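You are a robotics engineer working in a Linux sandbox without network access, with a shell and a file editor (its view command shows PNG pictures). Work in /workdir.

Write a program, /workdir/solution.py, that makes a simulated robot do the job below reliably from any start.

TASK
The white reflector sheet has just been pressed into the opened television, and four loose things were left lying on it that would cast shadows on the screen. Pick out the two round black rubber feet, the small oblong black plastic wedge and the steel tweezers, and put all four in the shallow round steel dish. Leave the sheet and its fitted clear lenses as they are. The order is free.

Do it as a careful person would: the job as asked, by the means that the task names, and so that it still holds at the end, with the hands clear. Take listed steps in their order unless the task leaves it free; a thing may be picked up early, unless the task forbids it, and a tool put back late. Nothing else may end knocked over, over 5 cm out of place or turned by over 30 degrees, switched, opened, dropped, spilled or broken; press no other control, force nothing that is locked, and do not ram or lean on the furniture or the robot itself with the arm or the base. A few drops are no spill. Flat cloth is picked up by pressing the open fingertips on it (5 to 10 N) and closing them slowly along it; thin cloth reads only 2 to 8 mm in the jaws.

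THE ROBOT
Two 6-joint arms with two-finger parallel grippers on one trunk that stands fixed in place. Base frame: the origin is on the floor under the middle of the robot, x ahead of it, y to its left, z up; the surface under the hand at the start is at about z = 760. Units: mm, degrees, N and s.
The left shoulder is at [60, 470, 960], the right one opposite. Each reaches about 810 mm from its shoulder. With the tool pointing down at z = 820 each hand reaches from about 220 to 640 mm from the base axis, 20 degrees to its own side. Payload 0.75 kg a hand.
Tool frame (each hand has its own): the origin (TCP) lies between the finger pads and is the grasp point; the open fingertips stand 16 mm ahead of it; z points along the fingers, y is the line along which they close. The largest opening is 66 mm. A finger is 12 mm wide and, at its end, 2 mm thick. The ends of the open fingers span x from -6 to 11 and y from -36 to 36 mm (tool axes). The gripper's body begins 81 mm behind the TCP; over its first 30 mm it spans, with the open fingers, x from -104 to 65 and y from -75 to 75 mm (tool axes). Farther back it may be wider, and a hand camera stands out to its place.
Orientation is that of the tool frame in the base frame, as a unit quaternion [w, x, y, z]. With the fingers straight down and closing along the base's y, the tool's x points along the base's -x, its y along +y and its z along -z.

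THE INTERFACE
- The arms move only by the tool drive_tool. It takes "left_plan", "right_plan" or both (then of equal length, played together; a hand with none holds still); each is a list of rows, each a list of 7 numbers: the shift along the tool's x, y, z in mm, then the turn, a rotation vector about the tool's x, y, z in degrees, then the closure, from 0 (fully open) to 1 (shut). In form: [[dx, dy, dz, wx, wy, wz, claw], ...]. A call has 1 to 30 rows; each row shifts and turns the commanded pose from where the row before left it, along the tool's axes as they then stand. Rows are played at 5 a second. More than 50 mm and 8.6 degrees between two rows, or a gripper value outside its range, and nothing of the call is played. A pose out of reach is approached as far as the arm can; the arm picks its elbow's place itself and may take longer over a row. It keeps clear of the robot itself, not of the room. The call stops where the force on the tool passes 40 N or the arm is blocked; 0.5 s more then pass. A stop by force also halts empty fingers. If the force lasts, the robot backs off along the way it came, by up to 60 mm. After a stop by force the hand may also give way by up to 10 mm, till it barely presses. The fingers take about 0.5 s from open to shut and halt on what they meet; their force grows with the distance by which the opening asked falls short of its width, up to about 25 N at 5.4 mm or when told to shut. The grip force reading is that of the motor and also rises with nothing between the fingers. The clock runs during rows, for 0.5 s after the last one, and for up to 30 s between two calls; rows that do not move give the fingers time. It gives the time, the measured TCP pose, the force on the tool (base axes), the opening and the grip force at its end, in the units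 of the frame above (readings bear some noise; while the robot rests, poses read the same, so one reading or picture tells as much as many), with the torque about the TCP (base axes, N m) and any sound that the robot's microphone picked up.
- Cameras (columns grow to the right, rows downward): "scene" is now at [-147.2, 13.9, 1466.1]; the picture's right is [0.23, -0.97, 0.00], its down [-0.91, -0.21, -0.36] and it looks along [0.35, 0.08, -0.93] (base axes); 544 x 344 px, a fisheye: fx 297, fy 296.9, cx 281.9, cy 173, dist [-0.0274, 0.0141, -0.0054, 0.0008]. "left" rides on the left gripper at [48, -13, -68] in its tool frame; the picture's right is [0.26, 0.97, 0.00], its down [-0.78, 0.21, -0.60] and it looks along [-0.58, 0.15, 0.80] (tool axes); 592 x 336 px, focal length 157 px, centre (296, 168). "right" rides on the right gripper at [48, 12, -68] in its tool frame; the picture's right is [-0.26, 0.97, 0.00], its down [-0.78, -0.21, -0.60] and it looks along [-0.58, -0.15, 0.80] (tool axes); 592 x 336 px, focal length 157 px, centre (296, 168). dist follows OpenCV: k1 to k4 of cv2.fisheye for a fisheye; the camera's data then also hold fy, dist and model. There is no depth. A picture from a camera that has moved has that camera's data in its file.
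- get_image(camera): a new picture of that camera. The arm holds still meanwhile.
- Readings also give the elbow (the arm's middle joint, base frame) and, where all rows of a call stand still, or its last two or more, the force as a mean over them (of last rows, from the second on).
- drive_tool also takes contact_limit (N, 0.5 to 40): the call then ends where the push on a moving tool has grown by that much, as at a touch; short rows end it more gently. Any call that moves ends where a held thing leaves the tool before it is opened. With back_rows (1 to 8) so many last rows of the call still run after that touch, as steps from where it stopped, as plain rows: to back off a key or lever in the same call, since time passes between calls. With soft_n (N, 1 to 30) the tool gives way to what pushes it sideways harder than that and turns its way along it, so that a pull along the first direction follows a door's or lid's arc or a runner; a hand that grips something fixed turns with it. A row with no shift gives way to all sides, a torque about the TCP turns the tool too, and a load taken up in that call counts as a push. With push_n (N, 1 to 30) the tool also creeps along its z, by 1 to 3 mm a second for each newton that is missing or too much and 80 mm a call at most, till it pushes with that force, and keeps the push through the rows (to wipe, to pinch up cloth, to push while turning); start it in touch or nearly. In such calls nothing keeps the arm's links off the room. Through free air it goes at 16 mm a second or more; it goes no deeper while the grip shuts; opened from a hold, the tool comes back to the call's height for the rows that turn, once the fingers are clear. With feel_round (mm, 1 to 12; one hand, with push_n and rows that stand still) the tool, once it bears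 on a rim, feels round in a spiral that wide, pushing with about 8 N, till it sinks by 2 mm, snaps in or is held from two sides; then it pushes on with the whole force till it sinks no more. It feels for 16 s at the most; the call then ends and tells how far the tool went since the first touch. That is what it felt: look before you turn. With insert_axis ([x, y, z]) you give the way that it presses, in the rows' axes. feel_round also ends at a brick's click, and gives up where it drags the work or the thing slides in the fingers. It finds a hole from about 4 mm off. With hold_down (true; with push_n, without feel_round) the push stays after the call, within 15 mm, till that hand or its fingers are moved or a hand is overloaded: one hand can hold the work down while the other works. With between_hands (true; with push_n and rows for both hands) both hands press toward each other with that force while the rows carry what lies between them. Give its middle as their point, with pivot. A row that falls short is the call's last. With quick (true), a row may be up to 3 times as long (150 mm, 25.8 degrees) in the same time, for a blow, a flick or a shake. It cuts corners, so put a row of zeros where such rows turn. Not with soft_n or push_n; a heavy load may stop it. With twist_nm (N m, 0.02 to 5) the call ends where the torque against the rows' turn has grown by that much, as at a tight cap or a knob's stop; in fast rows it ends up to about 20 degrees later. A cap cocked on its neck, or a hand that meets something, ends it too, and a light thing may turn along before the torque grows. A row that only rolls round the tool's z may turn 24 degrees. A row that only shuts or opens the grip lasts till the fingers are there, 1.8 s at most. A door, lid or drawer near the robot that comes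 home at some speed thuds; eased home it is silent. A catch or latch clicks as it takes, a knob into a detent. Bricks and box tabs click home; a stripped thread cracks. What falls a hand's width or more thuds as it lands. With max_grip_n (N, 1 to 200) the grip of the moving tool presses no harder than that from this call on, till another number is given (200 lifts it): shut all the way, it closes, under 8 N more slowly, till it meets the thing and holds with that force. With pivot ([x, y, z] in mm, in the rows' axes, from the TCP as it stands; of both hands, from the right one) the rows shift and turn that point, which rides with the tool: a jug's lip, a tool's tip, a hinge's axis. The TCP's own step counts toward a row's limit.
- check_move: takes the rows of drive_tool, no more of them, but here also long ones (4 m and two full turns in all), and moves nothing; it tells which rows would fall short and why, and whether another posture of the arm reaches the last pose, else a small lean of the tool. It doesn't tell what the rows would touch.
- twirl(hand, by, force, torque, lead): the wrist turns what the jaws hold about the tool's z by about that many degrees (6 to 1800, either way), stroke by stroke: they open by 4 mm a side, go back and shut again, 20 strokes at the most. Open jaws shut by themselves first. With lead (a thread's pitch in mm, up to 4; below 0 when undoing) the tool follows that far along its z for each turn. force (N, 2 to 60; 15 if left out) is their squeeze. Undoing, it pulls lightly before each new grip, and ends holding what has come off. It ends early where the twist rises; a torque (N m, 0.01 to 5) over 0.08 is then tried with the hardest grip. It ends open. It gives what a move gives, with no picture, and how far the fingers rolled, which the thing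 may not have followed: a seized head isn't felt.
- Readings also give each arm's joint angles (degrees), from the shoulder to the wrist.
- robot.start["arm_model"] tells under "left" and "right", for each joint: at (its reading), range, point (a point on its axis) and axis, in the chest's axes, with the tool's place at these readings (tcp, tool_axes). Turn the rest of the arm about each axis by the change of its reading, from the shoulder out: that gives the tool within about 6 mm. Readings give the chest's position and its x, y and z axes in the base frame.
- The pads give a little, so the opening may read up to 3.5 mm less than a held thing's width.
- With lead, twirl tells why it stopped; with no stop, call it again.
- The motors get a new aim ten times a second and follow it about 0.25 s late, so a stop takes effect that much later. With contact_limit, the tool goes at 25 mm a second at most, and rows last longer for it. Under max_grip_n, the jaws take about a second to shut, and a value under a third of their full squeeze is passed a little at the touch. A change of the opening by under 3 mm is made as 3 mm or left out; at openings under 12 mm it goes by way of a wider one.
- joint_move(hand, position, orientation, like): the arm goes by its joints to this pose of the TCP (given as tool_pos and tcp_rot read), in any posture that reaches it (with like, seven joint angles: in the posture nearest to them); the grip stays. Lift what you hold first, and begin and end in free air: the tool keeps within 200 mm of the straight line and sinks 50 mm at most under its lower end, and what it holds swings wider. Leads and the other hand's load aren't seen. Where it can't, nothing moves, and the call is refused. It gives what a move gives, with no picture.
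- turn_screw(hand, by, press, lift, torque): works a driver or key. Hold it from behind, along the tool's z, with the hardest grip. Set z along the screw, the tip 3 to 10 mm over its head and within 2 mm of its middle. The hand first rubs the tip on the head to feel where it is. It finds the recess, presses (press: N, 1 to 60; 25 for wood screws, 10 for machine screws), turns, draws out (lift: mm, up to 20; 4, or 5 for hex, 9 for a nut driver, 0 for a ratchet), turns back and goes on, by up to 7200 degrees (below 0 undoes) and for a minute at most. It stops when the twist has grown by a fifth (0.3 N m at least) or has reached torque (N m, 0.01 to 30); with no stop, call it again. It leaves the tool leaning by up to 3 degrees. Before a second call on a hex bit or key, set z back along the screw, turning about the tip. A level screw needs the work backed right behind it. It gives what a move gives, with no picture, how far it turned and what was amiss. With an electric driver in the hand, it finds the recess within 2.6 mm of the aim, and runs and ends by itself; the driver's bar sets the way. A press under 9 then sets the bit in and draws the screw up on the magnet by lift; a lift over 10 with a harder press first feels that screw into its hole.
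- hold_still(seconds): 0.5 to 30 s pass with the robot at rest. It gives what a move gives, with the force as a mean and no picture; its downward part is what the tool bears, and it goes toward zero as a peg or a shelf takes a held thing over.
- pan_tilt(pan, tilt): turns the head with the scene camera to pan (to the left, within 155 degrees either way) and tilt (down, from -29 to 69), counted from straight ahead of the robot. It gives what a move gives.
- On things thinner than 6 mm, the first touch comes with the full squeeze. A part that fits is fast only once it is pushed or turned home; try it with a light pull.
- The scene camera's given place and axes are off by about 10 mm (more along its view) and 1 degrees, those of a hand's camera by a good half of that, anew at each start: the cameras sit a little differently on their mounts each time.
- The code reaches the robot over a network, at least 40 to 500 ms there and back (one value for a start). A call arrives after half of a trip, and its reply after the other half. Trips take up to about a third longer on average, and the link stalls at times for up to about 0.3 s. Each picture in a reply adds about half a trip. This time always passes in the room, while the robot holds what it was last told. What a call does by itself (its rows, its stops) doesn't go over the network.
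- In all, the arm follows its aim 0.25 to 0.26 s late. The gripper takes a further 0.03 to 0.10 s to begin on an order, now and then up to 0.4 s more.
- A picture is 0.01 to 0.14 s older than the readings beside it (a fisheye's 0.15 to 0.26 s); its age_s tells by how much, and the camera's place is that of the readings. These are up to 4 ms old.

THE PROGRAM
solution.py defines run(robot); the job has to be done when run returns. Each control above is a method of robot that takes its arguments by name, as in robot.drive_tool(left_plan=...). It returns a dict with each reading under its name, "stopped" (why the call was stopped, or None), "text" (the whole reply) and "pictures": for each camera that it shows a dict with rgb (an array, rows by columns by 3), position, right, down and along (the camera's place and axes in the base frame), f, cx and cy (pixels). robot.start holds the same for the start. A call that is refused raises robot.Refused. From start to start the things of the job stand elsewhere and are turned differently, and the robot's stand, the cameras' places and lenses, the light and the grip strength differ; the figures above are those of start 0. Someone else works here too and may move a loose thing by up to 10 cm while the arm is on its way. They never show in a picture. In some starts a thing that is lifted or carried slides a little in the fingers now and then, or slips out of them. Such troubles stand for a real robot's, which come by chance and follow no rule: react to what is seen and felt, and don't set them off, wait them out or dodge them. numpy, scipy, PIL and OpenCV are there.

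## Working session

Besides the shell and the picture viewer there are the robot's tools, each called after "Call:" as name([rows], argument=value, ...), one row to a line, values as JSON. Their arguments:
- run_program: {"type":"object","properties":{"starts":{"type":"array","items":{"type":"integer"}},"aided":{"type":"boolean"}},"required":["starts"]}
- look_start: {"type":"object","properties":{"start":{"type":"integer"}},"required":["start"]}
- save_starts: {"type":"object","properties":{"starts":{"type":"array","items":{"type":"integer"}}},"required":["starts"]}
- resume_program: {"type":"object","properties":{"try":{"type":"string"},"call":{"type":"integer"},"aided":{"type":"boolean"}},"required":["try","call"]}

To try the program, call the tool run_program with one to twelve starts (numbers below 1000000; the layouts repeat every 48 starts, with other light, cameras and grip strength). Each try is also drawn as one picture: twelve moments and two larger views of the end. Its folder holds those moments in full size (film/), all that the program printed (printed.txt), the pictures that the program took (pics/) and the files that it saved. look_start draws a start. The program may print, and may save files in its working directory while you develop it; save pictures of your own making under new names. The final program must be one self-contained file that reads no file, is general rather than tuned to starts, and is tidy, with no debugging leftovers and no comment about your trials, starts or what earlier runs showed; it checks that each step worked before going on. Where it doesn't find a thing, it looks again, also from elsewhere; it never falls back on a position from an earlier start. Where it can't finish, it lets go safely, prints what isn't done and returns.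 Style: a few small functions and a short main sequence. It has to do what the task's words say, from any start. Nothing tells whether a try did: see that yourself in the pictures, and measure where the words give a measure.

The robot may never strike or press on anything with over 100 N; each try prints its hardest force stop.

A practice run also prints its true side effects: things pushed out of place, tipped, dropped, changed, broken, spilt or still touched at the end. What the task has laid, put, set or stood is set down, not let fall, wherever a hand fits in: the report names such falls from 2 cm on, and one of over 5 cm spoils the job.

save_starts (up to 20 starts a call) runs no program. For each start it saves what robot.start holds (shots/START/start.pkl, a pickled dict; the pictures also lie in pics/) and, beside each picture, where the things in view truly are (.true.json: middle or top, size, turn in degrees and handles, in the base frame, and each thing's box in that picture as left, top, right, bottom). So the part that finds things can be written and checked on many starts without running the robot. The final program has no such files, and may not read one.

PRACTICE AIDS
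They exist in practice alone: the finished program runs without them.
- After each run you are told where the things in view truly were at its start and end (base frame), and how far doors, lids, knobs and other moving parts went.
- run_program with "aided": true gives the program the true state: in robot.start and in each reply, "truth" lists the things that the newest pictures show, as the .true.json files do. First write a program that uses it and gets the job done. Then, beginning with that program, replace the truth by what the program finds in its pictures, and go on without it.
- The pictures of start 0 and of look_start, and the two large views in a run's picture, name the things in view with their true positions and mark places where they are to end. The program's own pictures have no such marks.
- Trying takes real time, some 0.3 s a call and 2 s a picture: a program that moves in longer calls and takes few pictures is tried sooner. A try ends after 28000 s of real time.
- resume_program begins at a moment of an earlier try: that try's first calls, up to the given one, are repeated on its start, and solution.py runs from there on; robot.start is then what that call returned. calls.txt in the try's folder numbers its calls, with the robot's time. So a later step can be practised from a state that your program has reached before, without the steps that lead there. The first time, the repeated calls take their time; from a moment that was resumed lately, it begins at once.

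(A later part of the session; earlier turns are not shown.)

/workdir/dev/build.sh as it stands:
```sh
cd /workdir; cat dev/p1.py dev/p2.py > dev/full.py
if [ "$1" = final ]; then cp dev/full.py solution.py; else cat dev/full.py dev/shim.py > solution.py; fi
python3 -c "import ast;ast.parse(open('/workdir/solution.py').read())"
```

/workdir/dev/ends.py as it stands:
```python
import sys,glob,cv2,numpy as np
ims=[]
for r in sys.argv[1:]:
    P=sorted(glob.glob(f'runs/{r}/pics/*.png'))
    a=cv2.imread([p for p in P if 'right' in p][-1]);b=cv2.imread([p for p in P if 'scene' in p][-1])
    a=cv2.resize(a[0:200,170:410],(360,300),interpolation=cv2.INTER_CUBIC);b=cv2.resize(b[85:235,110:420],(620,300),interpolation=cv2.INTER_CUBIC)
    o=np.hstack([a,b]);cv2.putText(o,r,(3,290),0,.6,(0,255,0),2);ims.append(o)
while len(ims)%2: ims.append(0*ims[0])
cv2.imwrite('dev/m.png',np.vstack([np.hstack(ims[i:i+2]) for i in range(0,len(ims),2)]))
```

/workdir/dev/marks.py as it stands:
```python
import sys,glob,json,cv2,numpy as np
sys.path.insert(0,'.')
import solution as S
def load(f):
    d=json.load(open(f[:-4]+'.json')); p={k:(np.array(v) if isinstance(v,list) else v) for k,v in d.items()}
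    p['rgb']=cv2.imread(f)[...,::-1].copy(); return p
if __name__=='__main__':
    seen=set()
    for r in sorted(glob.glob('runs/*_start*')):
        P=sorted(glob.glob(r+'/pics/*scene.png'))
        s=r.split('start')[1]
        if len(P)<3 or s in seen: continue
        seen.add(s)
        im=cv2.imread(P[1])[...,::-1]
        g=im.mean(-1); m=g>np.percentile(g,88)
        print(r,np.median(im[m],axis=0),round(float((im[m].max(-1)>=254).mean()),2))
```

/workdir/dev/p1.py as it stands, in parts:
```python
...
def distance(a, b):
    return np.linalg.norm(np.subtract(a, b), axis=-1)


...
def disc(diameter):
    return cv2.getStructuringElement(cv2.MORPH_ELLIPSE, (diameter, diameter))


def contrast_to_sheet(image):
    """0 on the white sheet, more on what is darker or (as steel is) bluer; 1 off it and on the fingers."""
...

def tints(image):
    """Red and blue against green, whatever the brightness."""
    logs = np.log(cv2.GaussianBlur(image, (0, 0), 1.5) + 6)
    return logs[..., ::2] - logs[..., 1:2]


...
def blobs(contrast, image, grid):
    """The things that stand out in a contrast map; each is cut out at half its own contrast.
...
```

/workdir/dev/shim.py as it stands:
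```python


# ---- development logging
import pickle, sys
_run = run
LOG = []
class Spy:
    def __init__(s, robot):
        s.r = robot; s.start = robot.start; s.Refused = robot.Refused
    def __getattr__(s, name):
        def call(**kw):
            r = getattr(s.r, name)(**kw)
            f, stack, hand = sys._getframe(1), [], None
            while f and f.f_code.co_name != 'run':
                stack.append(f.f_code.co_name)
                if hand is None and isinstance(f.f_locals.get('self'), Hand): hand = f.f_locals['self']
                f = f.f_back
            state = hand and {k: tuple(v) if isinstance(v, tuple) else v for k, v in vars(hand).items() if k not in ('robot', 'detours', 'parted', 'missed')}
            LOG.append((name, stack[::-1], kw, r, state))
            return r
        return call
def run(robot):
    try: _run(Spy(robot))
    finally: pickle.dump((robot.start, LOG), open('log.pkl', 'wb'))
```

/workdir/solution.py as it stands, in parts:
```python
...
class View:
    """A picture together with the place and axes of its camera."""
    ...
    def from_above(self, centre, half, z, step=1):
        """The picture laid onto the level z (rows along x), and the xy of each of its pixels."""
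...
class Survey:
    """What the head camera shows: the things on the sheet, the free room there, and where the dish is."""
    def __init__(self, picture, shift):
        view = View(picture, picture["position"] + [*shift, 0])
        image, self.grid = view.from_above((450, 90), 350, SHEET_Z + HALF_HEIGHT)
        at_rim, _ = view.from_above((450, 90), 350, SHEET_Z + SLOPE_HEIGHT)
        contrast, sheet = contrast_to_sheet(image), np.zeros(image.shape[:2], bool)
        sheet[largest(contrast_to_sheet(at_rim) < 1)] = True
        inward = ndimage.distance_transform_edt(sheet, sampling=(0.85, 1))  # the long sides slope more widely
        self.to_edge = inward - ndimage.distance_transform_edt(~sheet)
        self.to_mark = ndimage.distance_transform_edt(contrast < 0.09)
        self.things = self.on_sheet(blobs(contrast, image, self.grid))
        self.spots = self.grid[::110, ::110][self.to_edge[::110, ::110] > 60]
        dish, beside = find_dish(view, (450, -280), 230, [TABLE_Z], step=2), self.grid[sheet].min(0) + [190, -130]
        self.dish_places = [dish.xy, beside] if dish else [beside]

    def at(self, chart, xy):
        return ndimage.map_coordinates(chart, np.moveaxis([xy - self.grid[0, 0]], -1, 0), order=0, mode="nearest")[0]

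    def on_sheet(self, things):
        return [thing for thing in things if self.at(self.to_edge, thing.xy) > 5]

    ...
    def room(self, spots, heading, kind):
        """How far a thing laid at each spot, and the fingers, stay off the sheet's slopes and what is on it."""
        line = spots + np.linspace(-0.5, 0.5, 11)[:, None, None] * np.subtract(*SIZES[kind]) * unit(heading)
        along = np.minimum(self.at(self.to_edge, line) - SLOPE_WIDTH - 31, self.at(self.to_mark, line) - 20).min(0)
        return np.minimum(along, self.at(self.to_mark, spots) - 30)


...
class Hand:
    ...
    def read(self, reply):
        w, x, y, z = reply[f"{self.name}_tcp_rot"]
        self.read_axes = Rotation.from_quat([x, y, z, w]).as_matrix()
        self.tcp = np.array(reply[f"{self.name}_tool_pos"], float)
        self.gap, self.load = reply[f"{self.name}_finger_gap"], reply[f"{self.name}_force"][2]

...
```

```bash
cd /workdir && cp solution.py dev/solution_041.py && cp dev/p1.py dev/p1_041.py && python - <<'E'
p='dev/p1.py'; s=open(p).read()
def rep(a,b):
    global s
    assert s.count(a)==1,a
    s=s.replace(a,b)
rep('''def tints(image):''','''def blank(image):
    """Where the sheet bears nothing. The clear lenses show best in the colour that is least overexposed."""
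    logs = np.log(cv2.GaussianBlur(image, (0, 0), 2.5) + 4).min(-1)
    return cv2.morphologyEx(logs, cv2.MORPH_BLACKHAT, disc(37)) < 0.045


def tints(image):''')
rep("distance_transform_edt(contrast < 0.09)","distance_transform_edt(blank(image))")
rep("self.at(self.to_mark, line) - 20)","self.at(self.to_mark, line) - 17)")
rep("self.at(self.to_mark, spots) - 30)","self.at(self.to_mark, spots) - 27)")
rep('''        contrast, sheet = contrast_to_sheet(image), np.zeros(image.shape[:2], bool)
''','''        sheet = np.zeros(image.shape[:2], bool)
''')
rep("self.on_sheet(blobs(contrast, image, self.grid))","self.on_sheet(blobs(contrast_to_sheet(image), image, self.grid))")
open(p,'w').write(s)
E
sh dev/build.sh final && diff dev/solution_041.py solution.py; python - <<'E'
import sys,glob,numpy as np
sys.path[:0]=['/workdir','/workdir/dev']
import solution as S, solution_041 as O
from marks import load
# the parked hands and large dark areas must not count as free room
worst=[]
for r in sorted(glob.glob('/workdir/runs/041_start*'))[:6]:
    p=load(sorted(glob.glob(r+'/pics/*scene.png'))[2])
    a,b=S.Survey(p,np.zeros(2)),O.Survey(p,np.zeros(2))
    xy=a.grid[::3,::3].reshape(-1,2)
    free=a.room(xy,0,'foot')>-8
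    print(r[-12:],[t.kind for t in a.things]==[t.kind for t in b.things],free.sum(),(b.room(xy,0,'foot')>-8).sum(),
          'nearest thing %.0f'%min(S.distance(xy[free],t.xy).min() for t in a.things),'old-map clearance %.0f'%b.at(b.to_mark,xy[free]).min())
print([(s,s%48) for s in (601,633,654,708,762,776,827,883,913,1445,1503,1648)])
E
```

```text
41_start1001 True 5628 5628 nearest thing 30 old-map clearance 22
041_start105 True 6447 6447 nearest thing 31 old-map clearance 22
1_start12345 True 5558 5558 nearest thing 30 old-map clearance 22
41_start2024 True 4869 4869 nearest thing 31 old-map clearance 22
041_start212 True 4979 4979 nearest thing 32 old-map clearance 22
41_start3077 True 6915 6915 nearest thing 29 old-map clearance 22
[(601, 25), (633, 9), (654, 30), (708, 36), (762, 42), (776, 8), (827, 11), (883, 19), (913, 1), (1445, 5), (1503, 15), (1648, 16)]
Traceback (most recent call last):
  File "<stdin>", line 13, in <module>
  File "<stdin>", line 4, in rep
AssertionError: distance_transform_edt(contrast < 0.09)
```

```bash
cd /workdir && grep -n "contrast < 0.09\|def tints\|self.to_mark" dev/p1.py dev/p2.py solution.py; cmp solution.py dev/solution_041.py && echo unchanged
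```

```text
dev/p1.py:123:def tints(image):
dev/p2.py:14:        self.to_mark = ndimage.distance_transform_edt(contrast < 0.09)
dev/p2.py:36:        along = np.minimum(self.at(self.to_edge, line) - SLOPE_WIDTH - 31, self.at(self.to_mark, line) - 20).min(0)
dev/p2.py:37:        return np.minimum(along, self.at(self.to_mark, spots) - 30)
solution.py:123:def tints(image):
solution.py:315:        self.to_mark = ndimage.distance_transform_edt(contrast < 0.09)
solution.py:337:        along = np.minimum(self.at(self.to_edge, line) - SLOPE_WIDTH - 31, self.at(self.to_mark, line) - 20).min(0)
solution.py:338:        return np.minimum(along, self.at(self.to_mark, spots) - 30)
unchanged
```

```bash
cd /workdir && cp dev/p2.py dev/p2_041.py && python - <<'E'
def rep(p,a,b):
    s=open(p).read()
    assert s.count(a)==1,a
    open(p,'w').write(s.replace(a,b))
rep('dev/p1.py','''def tints(image):''','''def blank(image):
    """Where the sheet bears nothing. The clear lenses show best in the colour that is least overexposed."""
    logs = np.log(cv2.GaussianBlur(image, (0, 0), 2.5) + 4).min(-1)
    return cv2.morphologyEx(logs, cv2.MORPH_BLACKHAT, disc(37)) < 0.045


def tints(image):''')
p='dev/p2.py'
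rep(p,"distance_transform_edt(contrast < 0.09)","distance_transform_edt(blank(image))")
rep(p,"self.at(self.to_mark, line) - 20)","self.at(self.to_mark, line) - 17)")
rep(p,"self.at(self.to_mark, spots) - 30)","self.at(self.to_mark, spots) - 27)")
rep(p,'''        contrast, sheet = contrast_to_sheet(image), np.zeros(image.shape[:2], bool)
''','''        sheet = np.zeros(image.shape[:2], bool)
''')
rep(p,"self.on_sheet(blobs(contrast, image, self.grid))","self.on_sheet(blobs(contrast_to_sheet(image), image, self.grid))")
E
sh dev/build.sh final; diff dev/solution_041.py solution.py; python - <<'E'
import sys,glob,numpy as np
sys.path[:0]=['/workdir','/workdir/dev']
import solution as S, solution_041 as O
from marks import load
for r in sorted(glob.glob('/workdir/runs/041_start*')):
    p=load(sorted(glob.glob(r+'/pics/*scene.png'))[2])
    a,b=S.Survey(p,np.zeros(2)),O.Survey(p,np.zeros(2))
    xy=a.grid[::3,::3].reshape(-1,2)
    free=a.room(xy,0,'foot')>-8
    print(r[-12:],[t.kind for t in a.things]==[t.kind for t in b.things],free.sum(),(b.room(xy,0,'foot')>-8).sum(),
          'nearest thing %.0f'%min(S.distance(xy[free],t.xy).min() for t in a.things),'old-map clearance %.0f'%b.at(b.to_mark,xy[free]).min())
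E
```

```text
122a123,128
> def blank(image):
>     """Where the sheet bears nothing. The clear lenses show best in the colour that is least overexposed."""
>     logs = np.log(cv2.GaussianBlur(image, (0, 0), 2.5) + 4).min(-1)
>     return cv2.morphologyEx(logs, cv2.MORPH_BLACKHAT, disc(37)) < 0.045
> 
> 
311c317
<         contrast, sheet = contrast_to_sheet(image), np.zeros(image.shape[:2], bool)
---
>         sheet = np.zeros(image.shape[:2], bool)
315,316c321,322
<         self.to_mark = ndimage.distance_transform_edt(contrast < 0.09)
<         self.things = self.on_sheet(blobs(contrast, image, self.grid))
---
>         self.to_mark = ndimage.distance_transform_edt(blank(image))
>         self.things = self.on_sheet(blobs(contrast_to_sheet(image), image, self.grid))
337,338c343,344
<         along = np.minimum(self.at(self.to_edge, line) - SLOPE_WIDTH - 31, self.at(self.to_mark, line) - 20).min(0)
<         return np.minimum(along, self.at(self.to_mark, spots) - 30)
---
>         along = np.minimum(self.at(self.to_edge, line) - SLOPE_WIDTH - 31, self.at(self.to_mark, line) - 17).min(0)
>         return np.minimum(along, self.at(self.to_mark, spots) - 27)
41_start1001 True 5627 5628 nearest thing 29 old-map clearance 20
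041_start105 True 6107 6447 nearest thing 31 old-map clearance 20
1_start12345 True 5335 5558 nearest thing 30 old-map clearance 20
41_start2024 True 4988 4869 nearest thing 29 old-map clearance 19
041_start212 True 5050 4979 nearest thing 29 old-map clearance 20
41_start3077 True 6251 6915 nearest thing 29 old-map clearance 20
041_start313 True 6083 7342 nearest thing 29 old-map clearance 21
41_start4500 True 4915 4552 nearest thing 28 old-map clearance 0
1_start54321 True 6194 7496 nearest thing 29 old-map clearance 21
41_start7777 True 6919 9615 nearest thing 28 old-map clearance 21
/041_start84 True 5412 5305 nearest thing 29 old-map clearance 20
/041_start90 True 5809 5888 nearest thing 28 old-map clearance 20
```

```bash
cd /workdir && python - <<'E'
import sys,glob,numpy as np,cv2
sys.path[:0]=['/workdir','/workdir/dev']
import solution as S, solution_041 as O
from marks import load
p=load(sorted(glob.glob('runs/041_start4500/pics/*scene.png'))[2])
a,b=S.Survey(p,np.zeros(2)),O.Survey(p,np.zeros(2))
image,grid=S.View(p).from_above((450,90),350,S.SHEET_Z+S.HALF_HEIGHT)
im=np.uint8(image)[...,::-1].copy(); out=[im.copy()]
for s in (b,a):
    o=im.copy(); free=s.room(s.grid.reshape(-1,2),0,'foot').reshape(701,701)>-8
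    o[free]=o[free]*.6+np.array([0,100,0]); o[s.to_mark==0]=(0,0,255); out.append(o)
cv2.imwrite('dev/m.png',np.vstack([o[::-1,::-1][150:580] for o in out]))
E
```

```text
(no output)
```

View /workdir/dev/m.png

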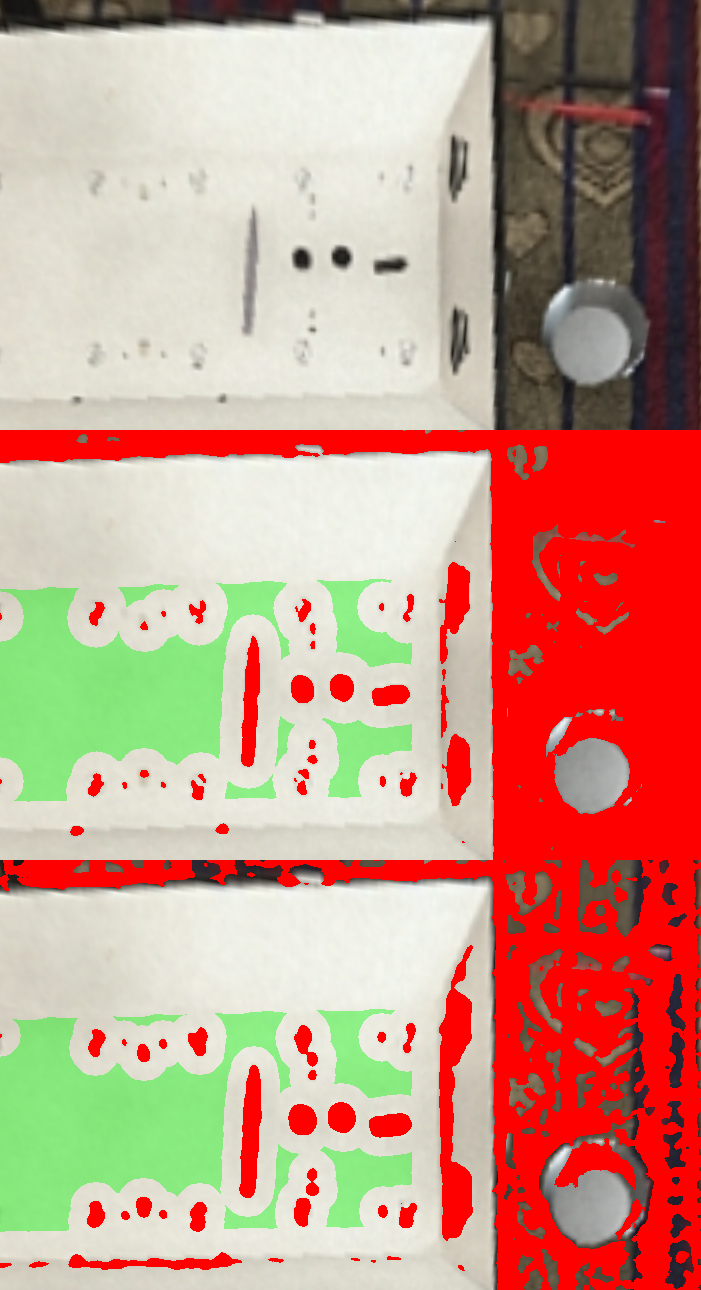

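Call:
run_program(starts=[601,633,654,708,762,776,827,883,913,1445,1503,1648], aided=false)

```text
start 601: the program ran to its end; ended at 394 s after 332 calls; force stops 0; side effects: none; picture: runs/042_start601/film.png
truly, at the start (base frame, mm): black plastic wedge middle [491.0, 50.0, 777.0], turned -83.0 degrees; steel screw dish middle [465.0, -205.0, 774.0], turned -72.0 degrees; rubber foot middle [500.0, 100.0, 776.0], turned -90.0 degrees; rubber foot middle [500.0, 140.0, 775.0], turned -88.0 degrees; steel tweezers middle [489.0, 192.0, 773.0], turned -4.0 degrees; red probe of the LED tester middle [650.0, -173.0, 766.0], turned -98.0 degrees; sprung leg of the steel tweezers middle [488.0, 192.0, 776.0], turned to 3.4 degrees (shut 0.0, open 4.0); black probe of the LED tester middle [680.0, -173.0, 766.0], turned -98.0 degrees; white reflector sheet middle [501.0, 299.0, 782.0], its own corners [[301.0, 648.0, 809.0], [301.0, -48.0, 809.0], [702.0, -48.0, 808.0], [702.0, 648.0, 808.0]], 100% lying open; opened television middle [500.0, 298.0, 788.0], turned -90.0 degrees
truly, at the end (base frame, mm): black plastic wedge middle [479.0, -223.0, 770.0], turned 22.0 degrees; steel screw dish middle [469.0, -206.0, 774.0], turned -75.0 degrees; rubber foot middle [482.0, -188.0, 770.0], turned -111.0 degrees; rubber foot middle [447.0, -196.0, 770.0], turned -125.0 degrees; steel tweezers middle [495.0, -198.0, 782.0], turned 29.0 degrees; sprung leg of the steel tweezers middle [494.0, -198.0, 785.0], turned to 3.4 degrees (shut 0.0, open 4.0); white reflector sheet middle [503.0, 300.0, 782.0], its own corners [[301.0, 648.0, 808.0], [303.0, -48.0, 808.0], [704.0, -47.0, 810.0], [702.0, 649.0, 809.0]], 100% lying open; opened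 television middle [501.0, 298.0, 788.0], turned -90.0 degrees; red probe of the LED tester middle [650.0, -173.0, 766.0], turned -98.0 degrees; black lead of the multimeter middle [449.0, 688.0, 746.0]; red lead of the multimeter middle [489.0, 689.0, 758.0]; black probe of the LED tester middle [680.0, -173.0, 766.0], turned -98.0 degrees
truly, parts that move: sprung leg of the steel tweezers turns from 0 (shut) to 4 (open) degrees: 3.4 at the start, 1.7 to 3.5 on the way, 3.4 at the end; top drawer of the chest slides from 0 (shut) to 380 (open) mm: 0 at the start, 0 to 0 on the way, 0 at the end
All four things lie in the dish.

start 633: the program ran to its end; ended at 429 s after 321 calls; force stops 0; side effects: none; picture: runs/042_start633/film.png
truly, at the start (base frame, mm): steel screw dish middle [542.0, -270.0, 774.0], turned 153.0 degrees; rubber foot middle [500.0, 90.0, 775.0], turned -87.0 degrees; steel tweezers middle [489.0, 142.0, 773.0], turned -4.0 degrees; sprung leg of the steel tweezers middle [488.0, 142.0, 776.0], turned to 3.4 degrees (shut 0.0, open 4.0); white reflector sheet middle [501.0, 249.0, 782.0], its own corners [[301.0, 598.0, 809.0], [301.0, -98.0, 809.0], [702.0, -98.0, 808.0], [702.0, 598.0, 808.0]], 100% lying open; opened television middle [500.0, 248.0, 788.0], turned -90.0 degrees; heart pattern blanket middle [685.0, 143.0, 761.0], its own corners [[310.0, 633.0, 761.0], [310.0, -315.0, 761.0], [1060.0, -315.0, 761.0], [1060.0, 482.0, 761.0]], 100% lying open
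truly, at the end (base frame, mm): black plastic wedge middle [543.0, -298.0, 770.0], turned 24.0 degrees; steel screw dish middle [532.0, -277.0, 774.0], turned 156.0 degrees; rubber foot middle [519.0, -265.0, 770.0], turned -164.0 degrees; steel tweezers middle [553.0, -269.0, 781.0], turned 21.0 degrees; sprung leg of the steel tweezers middle [552.0, -269.0, 784.0], turned to 3.4 degrees (shut 0.0, open 4.0); white reflector sheet middle [502.0, 248.0, 782.0], its own corners [[300.0, 596.0, 809.0], [302.0, -100.0, 808.0], [702.0, -99.0, 810.0], [701.0, 597.0, 808.0]], 100% lying open; opened television middle [500.0, 248.0, 788.0], turned -90.0 degrees; black lead of the multimeter middle [449.0, 638.0, 746.0]; red lead of the multimeter middle [489.0, 639.0, 758.0]; red probe of the LED tester middle [650.0, -223.0, 766.0], turned -98.0 degrees; black probe of the LED tester middle [680.0, -223.0, 766.0], turned -98.0 degrees
truly, parts that move: sprung leg of the steel tweezers turns from 0 (shut) to 4 (open) degrees: 3.4 at the start, 2.1 to 3.5 on the way, 3.4 at the end; top drawer of the chest slides from 0 (shut) to 380 (open) mm: 0 at the start, 0 to 0 on the way, 0 at the end
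All four things lie in the dish.

start 654: the program ran to its end; ended at 462 s after 324 calls; force stops 0; side effects: none; picture: runs/042_start654/film.png
truly, at the start (base frame, mm): steel screw dish middle [456.0, -302.0, 774.0], turned 118.0 degrees; rubber foot middle [500.0, 50.0, 776.0], turned -90.0 degrees; rubber foot middle [500.0, 90.0, 775.0], turned -89.0 degrees; steel tweezers middle [489.0, 142.0, 773.0], turned -4.0 degrees; sprung leg of the steel tweezers middle [488.0, 142.0, 776.0], turned to 3.4 degrees (shut 0.0, open 4.0); white reflector sheet middle [501.0, 249.0, 782.0], its own corners [[301.0, 598.0, 809.0], [301.0, -98.0, 809.0], [702.0, -98.0, 808.0], [702.0, 598.0, 808.0]], 100% lying open; opened television middle [500.0, 248.0, 788.0], turned -90.0 degrees; red probe of the LED tester middle [650.0, -223.0, 766.0], turned -98.0 degrees; black probe of the LED tester middle [680.0, -223.0, 766.0], turned -98.0 degrees; heart pattern blanket middle [685.0, 143.0, 761.0], its own corners [[310.0, 633.0, 761.0], [310.0, -315.0, 761.0], [1060.0, -315.0, 761.0], [1060.0, 482.0, 761.0]], 100% lying open
truly, at the end (base frame, mm): black plastic wedge middle [447.0, -322.0, 770.0], turned 14.0 degrees; steel screw dish middle [447.0, -299.0, 774.0], turned 114.0 degrees; rubber foot middle [462.0, -288.0, 770.0], turned -105.0 degrees; rubber foot middle [429.0, -285.0, 770.0], turned -110.0 degrees; steel tweezers middle [477.0, -295.0, 782.0], turned 25.0 degrees; sprung leg of the steel tweezers middle [476.0, -295.0, 785.0], turned to 3.4 degrees (shut 0.0, open 4.0); white reflector sheet middle [503.0, 250.0, 782.0], its own corners [[302.0, 598.0, 808.0], [303.0, -98.0, 808.0], [704.0, -97.0, 809.0],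 [702.0, 599.0, 809.0]], 100% lying open; opened television middle [500.0, 248.0, 788.0], turned -90.0 degrees; black lead of the multimeter middle [449.0, 638.0, 746.0]; red lead of the multimeter middle [489.0, 639.0, 758.0]; red probe of the LED tester middle [650.0, -223.0, 766.0], turned -98.0 degrees; black probe of the LED tester middle [680.0, -223.0, 766.0], turned -98.0 degrees
truly, parts that move: sprung leg of the steel tweezers turns from 0 (shut) to 4 (open) degrees: 3.4 at the start, 3 to 3.5 on the way, 3.4 at the end; top drawer of the chest slides from 0 (shut) to 380 (open) mm: 0 at the start, 0 to 0 on the way, 0 at the end
All four things lie in the dish.

start 708: the program ran to its end; ended at 417 s after 291 calls; force stops 0; side effects: none; picture: runs/042_start708/film.png
truly, at the start (base frame, mm): black plastic wedge middle [391.0, 50.0, 777.0], turned -83.0 degrees; steel screw dish middle [316.0, -152.0, 774.0], turned -26.0 degrees; rubber foot middle [400.0, 100.0, 776.0], turned -90.0 degrees; rubber foot middle [400.0, 140.0, 775.0], turned -88.0 degrees; steel tweezers middle [389.0, 192.0, 773.0], turned -4.0 degrees; sprung leg of the steel tweezers middle [388.0, 192.0, 776.0], turned to 3.4 degrees (shut 0.0, open 4.0); white reflector sheet middle [401.0, 299.0, 782.0], its own corners [[201.0, 648.0, 809.0], [201.0, -48.0, 809.0], [602.0, -48.0, 808.0], [602.0, 648.0, 808.0]], 100% lying open; opened television middle [400.0, 298.0, 788.0], turned -90.0 degrees; heart pattern blanket middle [585.0, 193.0, 761.0], its own corners [[210.0, 683.0, 761.0], [210.0, -265.0, 761.0], [960.0, -265.0, 761.0], [960.0, 532.0, 761.0]], 100% lying open; red probe of the LED tester middle [550.0, -173.0, 766.0], turned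 -98.0 degrees; black probe of the LED tester middle [580.0, -173.0, 766.0], turned -98.0 degrees
truly, at the end (base frame, mm): black plastic wedge middle [316.0, -166.0, 770.0], turned -153.0 degrees; steel screw dish middle [310.0, -140.0, 774.0], turned -26.0 degrees; rubber foot middle [323.0, -133.0, 770.0], turned -90.0 degrees; rubber foot middle [295.0, -131.0, 770.0], turned -121.0 degrees; steel tweezers middle [332.0, -132.0, 781.0], turned 23.0 degrees; white reflector sheet middle [402.0, 299.0, 782.0], its own corners [[201.0, 647.0, 809.0], [203.0, -49.0, 808.0], [603.0, -48.0, 811.0], [602.0, 648.0, 808.0]], 100% lying open; opened television middle [400.0, 298.0, 788.0], turned -90.0 degrees; sprung leg of the steel tweezers middle [331.0, -132.0, 784.0], turned to 3.4 degrees (shut 0.0, open 4.0); red probe of the LED tester middle [550.0, -173.0, 766.0], turned -98.0 degrees; black probe of the LED tester middle [580.0, -173.0, 766.0], turned -98.0 degrees; black lead of the multimeter middle [349.0, 688.0, 746.0]; heart pattern blanket middle [585.0, 193.0, 761.0], its own corners [[210.0, 683.0, 761.0], [210.0, -265.0, 761.0], [960.0, -265.0, 761.0], [960.0, 532.0, 761.0]], 100% lying open; black stand foot of the television middle [664.0, 429.0, 768.0], turned -164.0 degrees; white diffuser plate middle [585.0, -595.0, 761.0], turned 0.0 degrees
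truly, parts that move: sprung leg of the steel tweezers turns from 0 (shut) to 4 (open) degrees: 3.4 at the start, 2 to 3.4 on the way, 3.4 at the end
All four things lie in the dish.

start 762: the program ran to its end; ended at 344 s after 308 calls; force stops 0; side effects: none; picture: runs/042_start762/film.png
truly, at the start (base frame, mm): steel screw dish middle [410.0, -212.0, 774.0], turned 102.0 degrees; rubber foot middle [500.0, 90.0, 775.0], turned -89.0 degrees; steel tweezers middle [489.0, 142.0, 773.0], turned -4.0 degrees; sprung leg of the steel tweezers middle [488.0, 142.0, 776.0], turned to 3.4 degrees (shut 0.0, open 4.0); white reflector sheet middle [501.0, 249.0, 782.0], its own corners [[301.0, 598.0, 809.0], [301.0, -98.0, 809.0], [702.0, -98.0, 808.0], [702.0, 598.0, 808.0]], 100% lying open; opened television middle [500.0, 248.0, 788.0], turned -90.0 degrees; red probe of the LED tester middle [650.0, -223.0, 766.0], turned -98.0 degrees; black probe of the LED tester middle [680.0, -223.0, 766.0], turned -98.0 degrees
truly, at the end (base frame, mm): black plastic wedge middle [405.0, -232.0, 770.0], turned -175.0 degrees; steel screw dish middle [404.0, -201.0, 774.0], turned 106.0 degrees; steel tweezers middle [429.0, -192.0, 782.0], turned 23.0 degrees; sprung leg of the steel tweezers middle [428.0, -192.0, 785.0], turned to 3.4 degrees (shut 0.0, open 4.0); white reflector sheet middle [503.0, 250.0, 782.0], its own corners [[301.0, 598.0, 808.0], [303.0, -98.0, 808.0], [704.0, -97.0, 809.0], [702.0, 599.0, 809.0]], 100% lying open; opened television middle [500.0, 248.0, 788.0], turned -90.0 degrees; black lead of the multimeter middle [449.0, 638.0, 746.0]; red lead of the multimeter middle [489.0, 639.0, 758.0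]; red probe of the LED tester middle [650.0, -223.0, 766.0], turned -98.0 degrees; black probe of the LED tester middle [680.0, -223.0, 766.0], turned -98.0 degrees
truly, parts that move: sprung leg of the steel tweezers turns from 0 (shut) to 4 (open) degrees: 3.4 at the start, 0.7 to 3.5 on the way, 3.4 at the end; top drawer of the chest slides from 0 (shut) to 380 (open) mm: 0 at the start, 0 to 0 on the way, 0 at the end
All four things lie in the dish.

start 776: the program ran to its end; ended at 448 s after 326 calls; force stops 0; side effects: none; picture: runs/042_start776/film.png
truly, at the start (base frame, mm): black plastic wedge middle [441.0, 50.0, 777.0], turned -83.0 degrees; steel screw dish middle [448.0, -141.0, 774.0], turned 73.0 degrees; rubber foot middle [450.0, 100.0, 776.0], turned -91.0 degrees; rubber foot middle [450.0, 140.0, 775.0], turned -88.0 degrees; steel tweezers middle [439.0, 192.0, 773.0], turned -4.0 degrees; white reflector sheet middle [451.0, 299.0, 782.0], its own corners [[251.0, 648.0, 809.0], [251.0, -48.0, 809.0], [652.0, -48.0, 808.0], [652.0, 648.0, 808.0]], 100% lying open; opened television middle [450.0, 298.0, 788.0], turned -90.0 degrees; sprung leg of the steel tweezers middle [438.0, 192.0, 776.0], turned to 3.4 degrees (shut 0.0, open 4.0); red probe of the LED tester middle [600.0, -173.0, 766.0], turned -98.0 degrees; black probe of the LED tester middle [630.0, -173.0, 766.0], turned -98.0 degrees; heart pattern blanket middle [635.0, 193.0, 761.0], its own corners [[260.0, 683.0, 761.0], [260.0, -265.0, 761.0], [1010.0, -265.0, 761.0], [1010.0, 532.0, 761.0]], 100% lying open; red lead of the LED tester middle [631.0, 294.0, 764.0]; black lead of the LED tester middle [641.0, 279.0, 764.0]
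truly, at the end (base frame, mm): black plastic wedge middle [456.0, -155.0, 770.0], turned 20.0 degrees; steel screw dish middle [449.0, -132.0, 774.0], turned 72.0 degrees; rubber foot middle [463.0, -121.0, 770.0], turned -101.0 degrees; steel tweezers middle [478.0, -127.0, 782.0], turned 24.0 degrees; white reflector sheet middle [452.0, 301.0, 782.0], its own corners [[251.0, 649.0, 808.0], [252.0, -47.0, 808.0], [653.0, -46.0, 808.0], [652.0, 650.0, 809.0]], 100% lying open; opened television middle [451.0, 299.0, 788.0], turned -90.0 degrees; sprung leg of the steel tweezers middle [476.0, -127.0, 785.0], turned to 3.4 degrees (shut 0.0, open 4.0); red probe of the LED tester middle [600.0, -173.0, 766.0], turned -98.0 degrees; black probe of the LED tester middle [630.0, -173.0, 766.0], turned -98.0 degrees; black lead of the multimeter middle [399.0, 688.0, 746.0]; red lead of the multimeter middle [439.0, 689.0, 758.0]; heart pattern blanket middle [635.0, 193.0, 761.0], its own corners [[260.0, 683.0, 761.0], [260.0, -265.0, 761.0], [1010.0, -265.0, 761.0], [1010.0, 532.0, 761.0]], 100% lying open
truly, parts that move: sprung leg of the steel tweezers turns from 0 (shut) to 4 (open) degrees: 3.4 at the start, 2.5 to 3.4 on the way, 3.4 at the end; top drawer of the chest slides from 0 (shut) to 380 (open) mm: 0 at the start, 0 to 0 on the way, 0 at the end
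All four things lie in the dish.

start 827: the program ran to its end; ended at 455 s after 355 calls; force stops 0; side effects: none; picture: runs/042_start827/film.png
truly, at the start (base frame, mm): black plastic wedge middle [442.0, 50.0, 777.0], turned -80.0 degrees; steel screw dish middle [497.0, -210.0, 774.0], turned 9.0 degrees; rubber foot middle [450.0, 100.0, 776.0], turned -90.0 degrees; rubber foot middle [450.0, 140.0, 775.0], turned -89.0 degrees; steel tweezers middle [439.0, 192.0, 773.0], turned -4.0 degrees; white reflector sheet middle [451.0, 299.0, 782.0], its own corners [[251.0, 648.0, 809.0], [251.0, -48.0, 809.0], [652.0, -48.0, 808.0], [652.0, 648.0, 808.0]], 100% lying open; opened television middle [450.0, 299.0, 788.0], turned -90.0 degrees; sprung leg of the steel tweezers middle [438.0, 192.0, 776.0], turned to 3.4 degrees (shut 0.0, open 4.0); heart pattern blanket middle [635.0, 193.0, 761.0], its own corners [[260.0, 683.0, 761.0], [260.0, -265.0, 761.0], [1010.0, -265.0, 761.0], [1010.0, 532.0, 761.0]], 100% lying open; red probe of the LED tester middle [600.0, -172.0, 766.0], turned -98.0 degrees; black probe of the LED tester middle [630.0, -172.0, 766.0], turned -98.0 degrees; black stand foot of the television middle [714.0, 429.0, 768.0], turned -164.0 degrees
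truly, at the end (base frame, mm): black plastic wedge middle [498.0, -239.0, 770.0], turned 4.0 degrees; steel screw dish middle [500.0, -214.0, 774.0], turned 9.0 degrees; rubber foot middle [502.0, -200.0, 770.0], turned -49.0 degrees; rubber foot middle [476.0, -203.0, 770.0], turned -75.0 degrees; steel tweezers middle [522.0, -204.0, 781.0], turned 22.0 degrees; white reflector sheet middle [452.0, 300.0, 782.0], its own corners [[251.0, 648.0, 808.0], [252.0, -47.0, 808.0], [653.0, -47.0, 809.0], [652.0, 649.0, 809.0]], 100% lying open; opened television middle [450.0, 299.0, 788.0], turned -90.0 degrees; sprung leg of the steel tweezers middle [521.0, -204.0, 784.0], turned to 3.4 degrees (shut 0.0, open 4.0); red probe of the LED tester middle [600.0, -172.0, 766.0], turned -98.0 degrees; black lead of the multimeter middle [399.0, 688.0, 746.0]; black probe of the LED tester middle [630.0, -172.0, 766.0], turned -98.0 degrees; red lead of the multimeter middle [439.0, 690.0, 758.0]; heart pattern blanket middle [635.0, 193.0, 761.0], its own corners [[260.0, 683.0, 761.0], [260.0, -265.0, 761.0], [1010.0, -265.0, 761.0], [1010.0, 532.0, 761.0]], 100% lying open
truly, parts that move: sprung leg of the steel tweezers turns from 0 (shut) to 4 (open) degrees: 3.4 at the start, 2.8 to 3.4 on the way, 3.4 at the end; top drawer of the chest slides from 0 (shut) to 380 (open) mm: 0 at the start, 0 to 0 on the way, 0 at the end
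Trying again: the left hand does not hold the tweezers
All four things lie in the dish.

start 883: the program ran to its end; ended at 425 s after 340 calls; force stops 0; side effects: none; picture: runs/042_start883/film.png
truly, at the start (base frame, mm): black plastic wedge middle [491.0, 50.0, 777.0], turned -83.0 degrees; steel screw dish middle [489.0, -181.0, 774.0], turned -17.0 degrees; rubber foot middle [501.0, 100.0, 776.0], turned -88.0 degrees; rubber foot middle [500.0, 140.0, 775.0], turned -87.0 degrees; steel tweezers middle [489.0, 192.0, 773.0], turned -4.0 degrees; sprung leg of the steel tweezers middle [488.0, 192.0, 776.0], turned to 3.4 degrees (shut 0.0, open 4.0); white reflector sheet middle [501.0, 299.0, 782.0], its own corners [[301.0, 648.0, 809.0], [301.0, -48.0, 809.0], [702.0, -48.0, 808.0], [702.0, 648.0, 808.0]], 100% lying open; opened television middle [500.0, 298.0, 788.0], turned -90.0 degrees; heart pattern blanket middle [685.0, 193.0, 761.0], its own corners [[310.0, 683.0, 761.0], [310.0, -265.0, 761.0], [1060.0, -265.0, 761.0], [1060.0, 532.0, 761.0]], 100% lying open; red probe of the LED tester middle [650.0, -172.0, 766.0], turned -98.0 degrees
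truly, at the end (base frame, mm): black plastic wedge middle [484.0, -213.0, 770.0], turned -5.0 degrees; steel screw dish middle [487.0, -182.0, 774.0], turned -17.0 degrees; rubber foot middle [466.0, -175.0, 770.0], turned -96.0 degrees; steel tweezers middle [512.0, -171.0, 782.0], turned 23.0 degrees; white reflector sheet middle [502.0, 299.0, 782.0], its own corners [[301.0, 648.0, 808.0], [302.0, -48.0, 808.0], [703.0, -48.0, 809.0], [703.0, 648.0, 809.0]], 100% lying open; opened television middle [500.0, 298.0, 788.0], turned -90.0 degrees; sprung leg of the steel tweezers middle [511.0, -171.0, 785.0], turned to 3.4 degrees (shut 0.0, open 4.0); red probe of the LED tester middle [650.0, -172.0, 766.0], turned -98.0 degrees; black lead of the multimeter middle [449.0, 688.0, 746.0]; red lead of the multimeter middle [489.0, 690.0, 758.0]
truly, parts that move: sprung leg of the steel tweezers turns from 0 (shut) to 4 (open) degrees: 3.4 at the start, 1.8 to 3.4 on the way, 3.4 at the end; top drawer of the chest slides from 0 (shut) to 380 (open) mm: 0 at the start, 0 to 0 on the way, 0 at the end
All four things lie in the dish.

start 913: the program ran to its end; ended at 262 s after 221 calls; force stops 0; side effects: none; picture: runs/042_start913/film.png
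truly, at the start (base frame, mm): steel screw dish middle [431.0, -352.0, 774.0], turned -123.0 degrees; rubber foot middle [450.0, -1.0, 776.0], turned -90.0 degrees; rubber foot middle [450.0, 40.0, 775.0], turned -89.0 degrees; steel tweezers middle [439.0, 92.0, 773.0], turned -4.0 degrees; sprung leg of the steel tweezers middle [438.0, 92.0, 776.0], turned to 3.4 degrees (shut 0.0, open 4.0); white reflector sheet middle [451.0, 199.0, 782.0], its own corners [[251.0, 548.0, 809.0], [251.0, -148.0, 809.0], [652.0, -148.0, 808.0], [652.0, 548.0, 808.0]], 100% lying open; opened television middle [450.0, 198.0, 788.0], turned -90.0 degrees; red probe of the LED tester middle [600.0, -273.0, 766.0], turned -98.0 degrees; black probe of the LED tester middle [630.0, -273.0, 766.0], turned -98.0 degrees
truly, at the end (base frame, mm): black plastic wedge middle [437.0, -367.0, 770.0], turned -161.0 degrees; steel screw dish middle [431.0, -343.0, 774.0], turned -122.0 degrees; rubber foot middle [442.0, -333.0, 770.0], turned -120.0 degrees; rubber foot middle [413.0, -333.0, 770.0], turned -118.0 degrees; steel tweezers middle [461.0, -337.0, 782.0], turned 20.0 degrees; sprung leg of the steel tweezers middle [460.0, -337.0, 785.0], turned to 3.4 degrees (shut 0.0, open 4.0); white reflector sheet middle [452.0, 198.0, 782.0], its own corners [[251.0, 546.0, 808.0], [252.0, -150.0, 808.0], [653.0, -149.0, 809.0], [652.0, 547.0, 809.0]], 100% lying open; opened television middle [450.0, 198.0, 788.0], turned -90.0 degrees; black lead of the multimeter middle [399.0, 588.0, 746.0]; red lead of the multimeter middle [439.0, 589.0, 758.0]; red probe of the LED tester middle [600.0, -273.0, 766.0], turned -98.0 degrees; black probe of the LED tester middle [630.0,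 -273.0, 766.0], turned -98.0 degrees
truly, parts that move: sprung leg of the steel tweezers turns from 0 (shut) to 4 (open) degrees: 3.4 at the start, 3.3 to 3.6 on the way, 3.4 at the end; top drawer of the chest slides from 0 (shut) to 380 (open) mm: 0 at the start, 0 to 0 on the way, 0 at the end
All four things lie in the dish.

start 1445: the program ran to its end; ended at 313 s after 219 calls; force stops 0; side effects: none; picture: runs/042_start1445/film.png
truly, at the start (base frame, mm): black plastic wedge middle [441.0, -50.0, 776.0], turned -84.0 degrees; steel screw dish middle [390.0, -222.0, 774.0], turned -4.0 degrees; rubber foot middle [450.0, 0.0, 776.0], turned -90.0 degrees; rubber foot middle [450.0, 40.0, 775.0], turned -89.0 degrees; steel tweezers middle [439.0, 92.0, 773.0], turned -4.0 degrees; sprung leg of the steel tweezers middle [438.0, 92.0, 776.0], turned to 3.4 degrees (shut 0.0, open 4.0); white reflector sheet middle [451.0, 199.0, 782.0], its own corners [[251.0, 548.0, 809.0], [251.0, -148.0, 809.0], [652.0, -148.0, 808.0], [652.0, 548.0, 808.0]], 100% lying open; opened television middle [450.0, 198.0, 788.0], turned -90.0 degrees; red probe of the LED tester middle [600.0, -273.0, 766.0], turned -98.0 degrees; black probe of the LED tester middle [630.0, -273.0, 766.0], turned -98.0 degrees
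truly, at the end (base frame, mm): black plastic wedge middle [399.0, -244.0, 770.0], turned -149.0 degrees; steel screw dish middle [393.0, -226.0, 774.0], turned 1.0 degrees; rubber foot middle [402.0, -208.0, 770.0], turned -108.0 degrees; rubber foot middle [373.0, -215.0, 770.0], turned -110.0 degrees; steel tweezers middle [417.0, -216.0, 782.0], turned 31.0 degrees; sprung leg of the steel tweezers middle [416.0, -216.0, 785.0], turned to 3.4 degrees (shut 0.0, open 4.0); white reflector sheet middle [452.0, 200.0, 782.0], its own corners [[252.0, 549.0, 808.0], [252.0, -147.0, 808.0], [653.0, -146.0, 809.0], [652.0, 549.0, 809.0]], 100% lying open; opened television middle [450.0, 199.0, 788.0], turned -90.0 degrees; black lead of the multimeter middle [399.0, 588.0, 746.0]; red lead of the multimeter middle [439.0, 589.0, 758.0]; red probe of the LED tester middle [600.0, -273.0, 766.0], turned -98.0 degrees; black probe of the LED tester middle [630.0, -273.0, 766.0], turned -98.0 degrees
truly, parts that move: sprung leg of the steel tweezers turns from 0 (shut) to 4 (open) degrees: 3.4 at the start, 3.3 to 3.6 on the way, 3.4 at the end; top drawer of the chest slides from 0 (shut) to 380 (open) mm: 0 at the start, 0 to 0 on the way, 0 at the end
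All four things lie in the dish.

start 1503: the program ran to its end; ended at 269 s after 219 calls; force stops 0; side effects: tweezers does not stay where it was left; picture: runs/042_start1503/film.png
truly, at the start (base frame, mm): black plastic wedge middle [441.0, -50.0, 777.0], turned -83.0 degrees; steel screw dish middle [501.0, -313.0, 774.0], turned 6.0 degrees; rubber foot middle [450.0, 0.0, 776.0], turned -90.0 degrees; rubber foot middle [450.0, 40.0, 775.0], turned -89.0 degrees; steel tweezers middle [439.0, 92.0, 773.0], turned -4.0 degrees; sprung leg of the steel tweezers middle [438.0, 92.0, 776.0], turned to 3.4 degrees (shut 0.0, open 4.0); white reflector sheet middle [451.0, 199.0, 782.0], its own corners [[251.0, 548.0, 809.0], [251.0, -148.0, 809.0], [652.0, -148.0, 808.0], [652.0, 548.0, 808.0]], 100% lying open; opened television middle [450.0, 198.0, 788.0], turned -90.0 degrees; heart pattern blanket middle [635.0, 93.0, 761.0], its own corners [[260.0, 583.0, 761.0], [260.0, -365.0, 761.0], [1010.0, -365.0, 761.0], [1010.0, 432.0, 761.0]], 100% lying open; red probe of the LED tester middle [600.0, -273.0, 766.0], turned -98.0 degrees
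truly, at the end (base frame, mm): black plastic wedge middle [505.0, -337.0, 770.0], turned -160.0 degrees; steel screw dish middle [502.0, -314.0, 774.0], turned 7.0 degrees; rubber foot middle [518.0, -304.0, 770.0], turned -119.0 degrees; rubber foot middle [484.0, -303.0, 770.0], turned -118.0 degrees; steel tweezers middle [535.0, -307.0, 783.0], turned 20.0 degrees; sprung leg of the steel tweezers middle [534.0, -308.0, 786.0], turned to 3.4 degrees (shut 0.0, open 4.0); white reflector sheet middle [452.0, 198.0, 782.0], its own corners [[251.0, 546.0, 809.0], [252.0, -150.0, 808.0], [653.0, -149.0, 809.0], [651.0, 547.0, 808.0]], 100% lying open; opened television middle [450.0, 198.0, 788.0], turned -90.0 degrees; black lead of the multimeter middle [399.0, 588.0, 746.0]; red probe of the multimeter middle [423.0, 604.0, 764.0], turned 0.0 degrees; red lead of the multimeter middle [439.0, 589.0, 758.0]; red probe of the LED tester middle [600.0, -273.0, 766.0], turned -98.0 degrees; black probe of the LED tester middle [630.0, -273.0, 766.0], turned -98.0 degrees
truly, parts that move: sprung leg of the steel tweezers turns from 0 (shut) to 4 (open) degrees: 3.4 at the start, 3.3 to 3.6 on the way, 3.4 at the end; top drawer of the chest slides from 0 (shut) to 380 (open) mm: 0 at the start, 0 to 0 on the way, 0 at the end
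All four things lie in the dish.

start 1648: the program ran to its end; ended at 413 s after 324 calls; force stops 0; side effects: none; picture: runs/042_start1648/film.png
truly, at the start (base frame, mm): black plastic wedge middle [491.0, 0.0, 777.0], turned -82.0 degrees; steel screw dish middle [430.0, -209.0, 774.0], turned 55.0 degrees; rubber foot middle [500.0, 50.0, 776.0], turned -90.0 degrees; rubber foot middle [500.0, 90.0, 775.0], turned -89.0 degrees; steel tweezers middle [489.0, 142.0, 773.0], turned -4.0 degrees; red probe of the LED tester middle [650.0, -222.0, 766.0], turned -98.0 degrees; sprung leg of the steel tweezers middle [488.0, 142.0, 776.0], turned to 3.4 degrees (shut 0.0, open 4.0); black probe of the LED tester middle [680.0, -222.0, 766.0], turned -98.0 degrees; white reflector sheet middle [501.0, 249.0, 782.0], its own corners [[301.0, 598.0, 809.0], [301.0, -98.0, 809.0], [702.0, -98.0, 808.0], [702.0, 598.0, 808.0]], 100% lying open; opened television middle [500.0, 249.0, 788.0], turned -90.0 degrees; heart pattern blanket middle [685.0, 143.0, 761.0], its own corners [[310.0, 633.0, 761.0], [310.0, -315.0, 761.0], [1060.0, -315.0, 761.0], [1060.0, 482.0, 761.0]], 100% lying open
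truly, at the end (base frame, mm): black plastic wedge middle [437.0, -236.0, 770.0], turned 30.0 degrees; steel screw dish middle [433.0, -218.0, 774.0], turned 57.0 degrees; rubber foot middle [441.0, -203.0, 770.0], turned 19.0 degrees; rubber foot middle [414.0, -207.0, 770.0], turned -99.0 degrees; steel tweezers middle [458.0, -206.0, 782.0], turned 31.0 degrees; sprung leg of the steel tweezers middle [457.0, -207.0, 785.0], turned to 3.4 degrees (shut 0.0, open 4.0); white reflector sheet middle [503.0, 249.0, 782.0], its own corners [[300.0, 596.0, 809.0], [305.0, -100.0, 808.0], [705.0, -97.0, 811.0], [700.0, 599.0, 808.0]], 100% lying open; opened television middle [501.0, 249.0, 788.0], turned -90.0 degrees; black lead of the multimeter middle [449.0, 638.0, 746.0]; red lead of the multimeter middle [489.0, 640.0, 758.0]; red probe of the LED tester middle [650.0, -222.0, 766.0], turned -98.0 degrees; black probe of the LED tester middle [680.0, -222.0, 766.0], turned -98.0 degrees
truly, parts that move: sprung leg of the steel tweezers turns from 0 (shut) to 4 (open) degrees: 3.4 at the start, 2.1 to 3.6 on the way, 3.4 at the end; top drawer of the chest slides from 0 (shut) to 380 (open) mm: 0 at the start, 0 to 0 on the way, 0 at the end
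All four things lie in the dish.
```

```bash
cd /workdir && python dev/ends.py 042_start601 042_start633 042_start654 042_start708 042_start762 042_start776 042_start827 042_start883 042_start913 042_start1445 042_start1503 042_start1648 && python -c "
from PIL import Image
im=Image.open('dev/m.png')
im.resize((int(im.width*0.72),int(im.height*0.72))).save('dev/m_small.png')
"; ls runs/042_start1503/pics/*.png | tail -8; ls runs/042_start1503/film; tail -32 runs/042_start1503/calls.txt
```

```text
runs/042_start1503/pics/208_right.png
runs/042_start1503/pics/210_right.png
runs/042_start1503/pics/212_right.png
runs/042_start1503/pics/218_right.png
runs/042_start1503/pics/224_right.png
runs/042_start1503/pics/234_right.png
runs/042_start1503/pics/247_scene.png
runs/042_start1503/pics/249_right.png
00_0s.png
01_19s.png
02_32s.png
03_56s.png
04_74s.png
05_98s.png
06_116s.png
07_138s.png
08_165s.png
09_195s.png
10_226s.png
11_269s.png
188 228.2 s drive_tool
189 228.3 s get_image
190 229.3 s drive_tool
191 231.1 s drive_tool
192 233.0 s drive_tool
193 234.8 s drive_tool
194 235.7 s drive_tool
195 235.8 s get_image
196 237.6 s drive_tool
197 238.4 s drive_tool
198 240.0 s drive_tool
199 243.3 s drive_tool
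200 244.2 s drive_tool
201 245.0 s drive_tool
202 245.9 s drive_tool
203 246.7 s drive_tool
204 246.8 s get_image
205 247.9 s drive_tool
206 248.7 s drive_tool
207 249.6 s drive_tool
208 251.4 s drive_tool
209 253.3 s drive_tool
210 255.1 s drive_tool
211 256.0 s drive_tool
212 258.0 s drive_tool
213 259.7 s drive_tool
214 260.7 s drive_tool
215 262.8 s drive_tool
216 262.9 s get_image
217 266.0 s drive_tool
218 266.1 s get_image
219 268.6 s drive_tool
```

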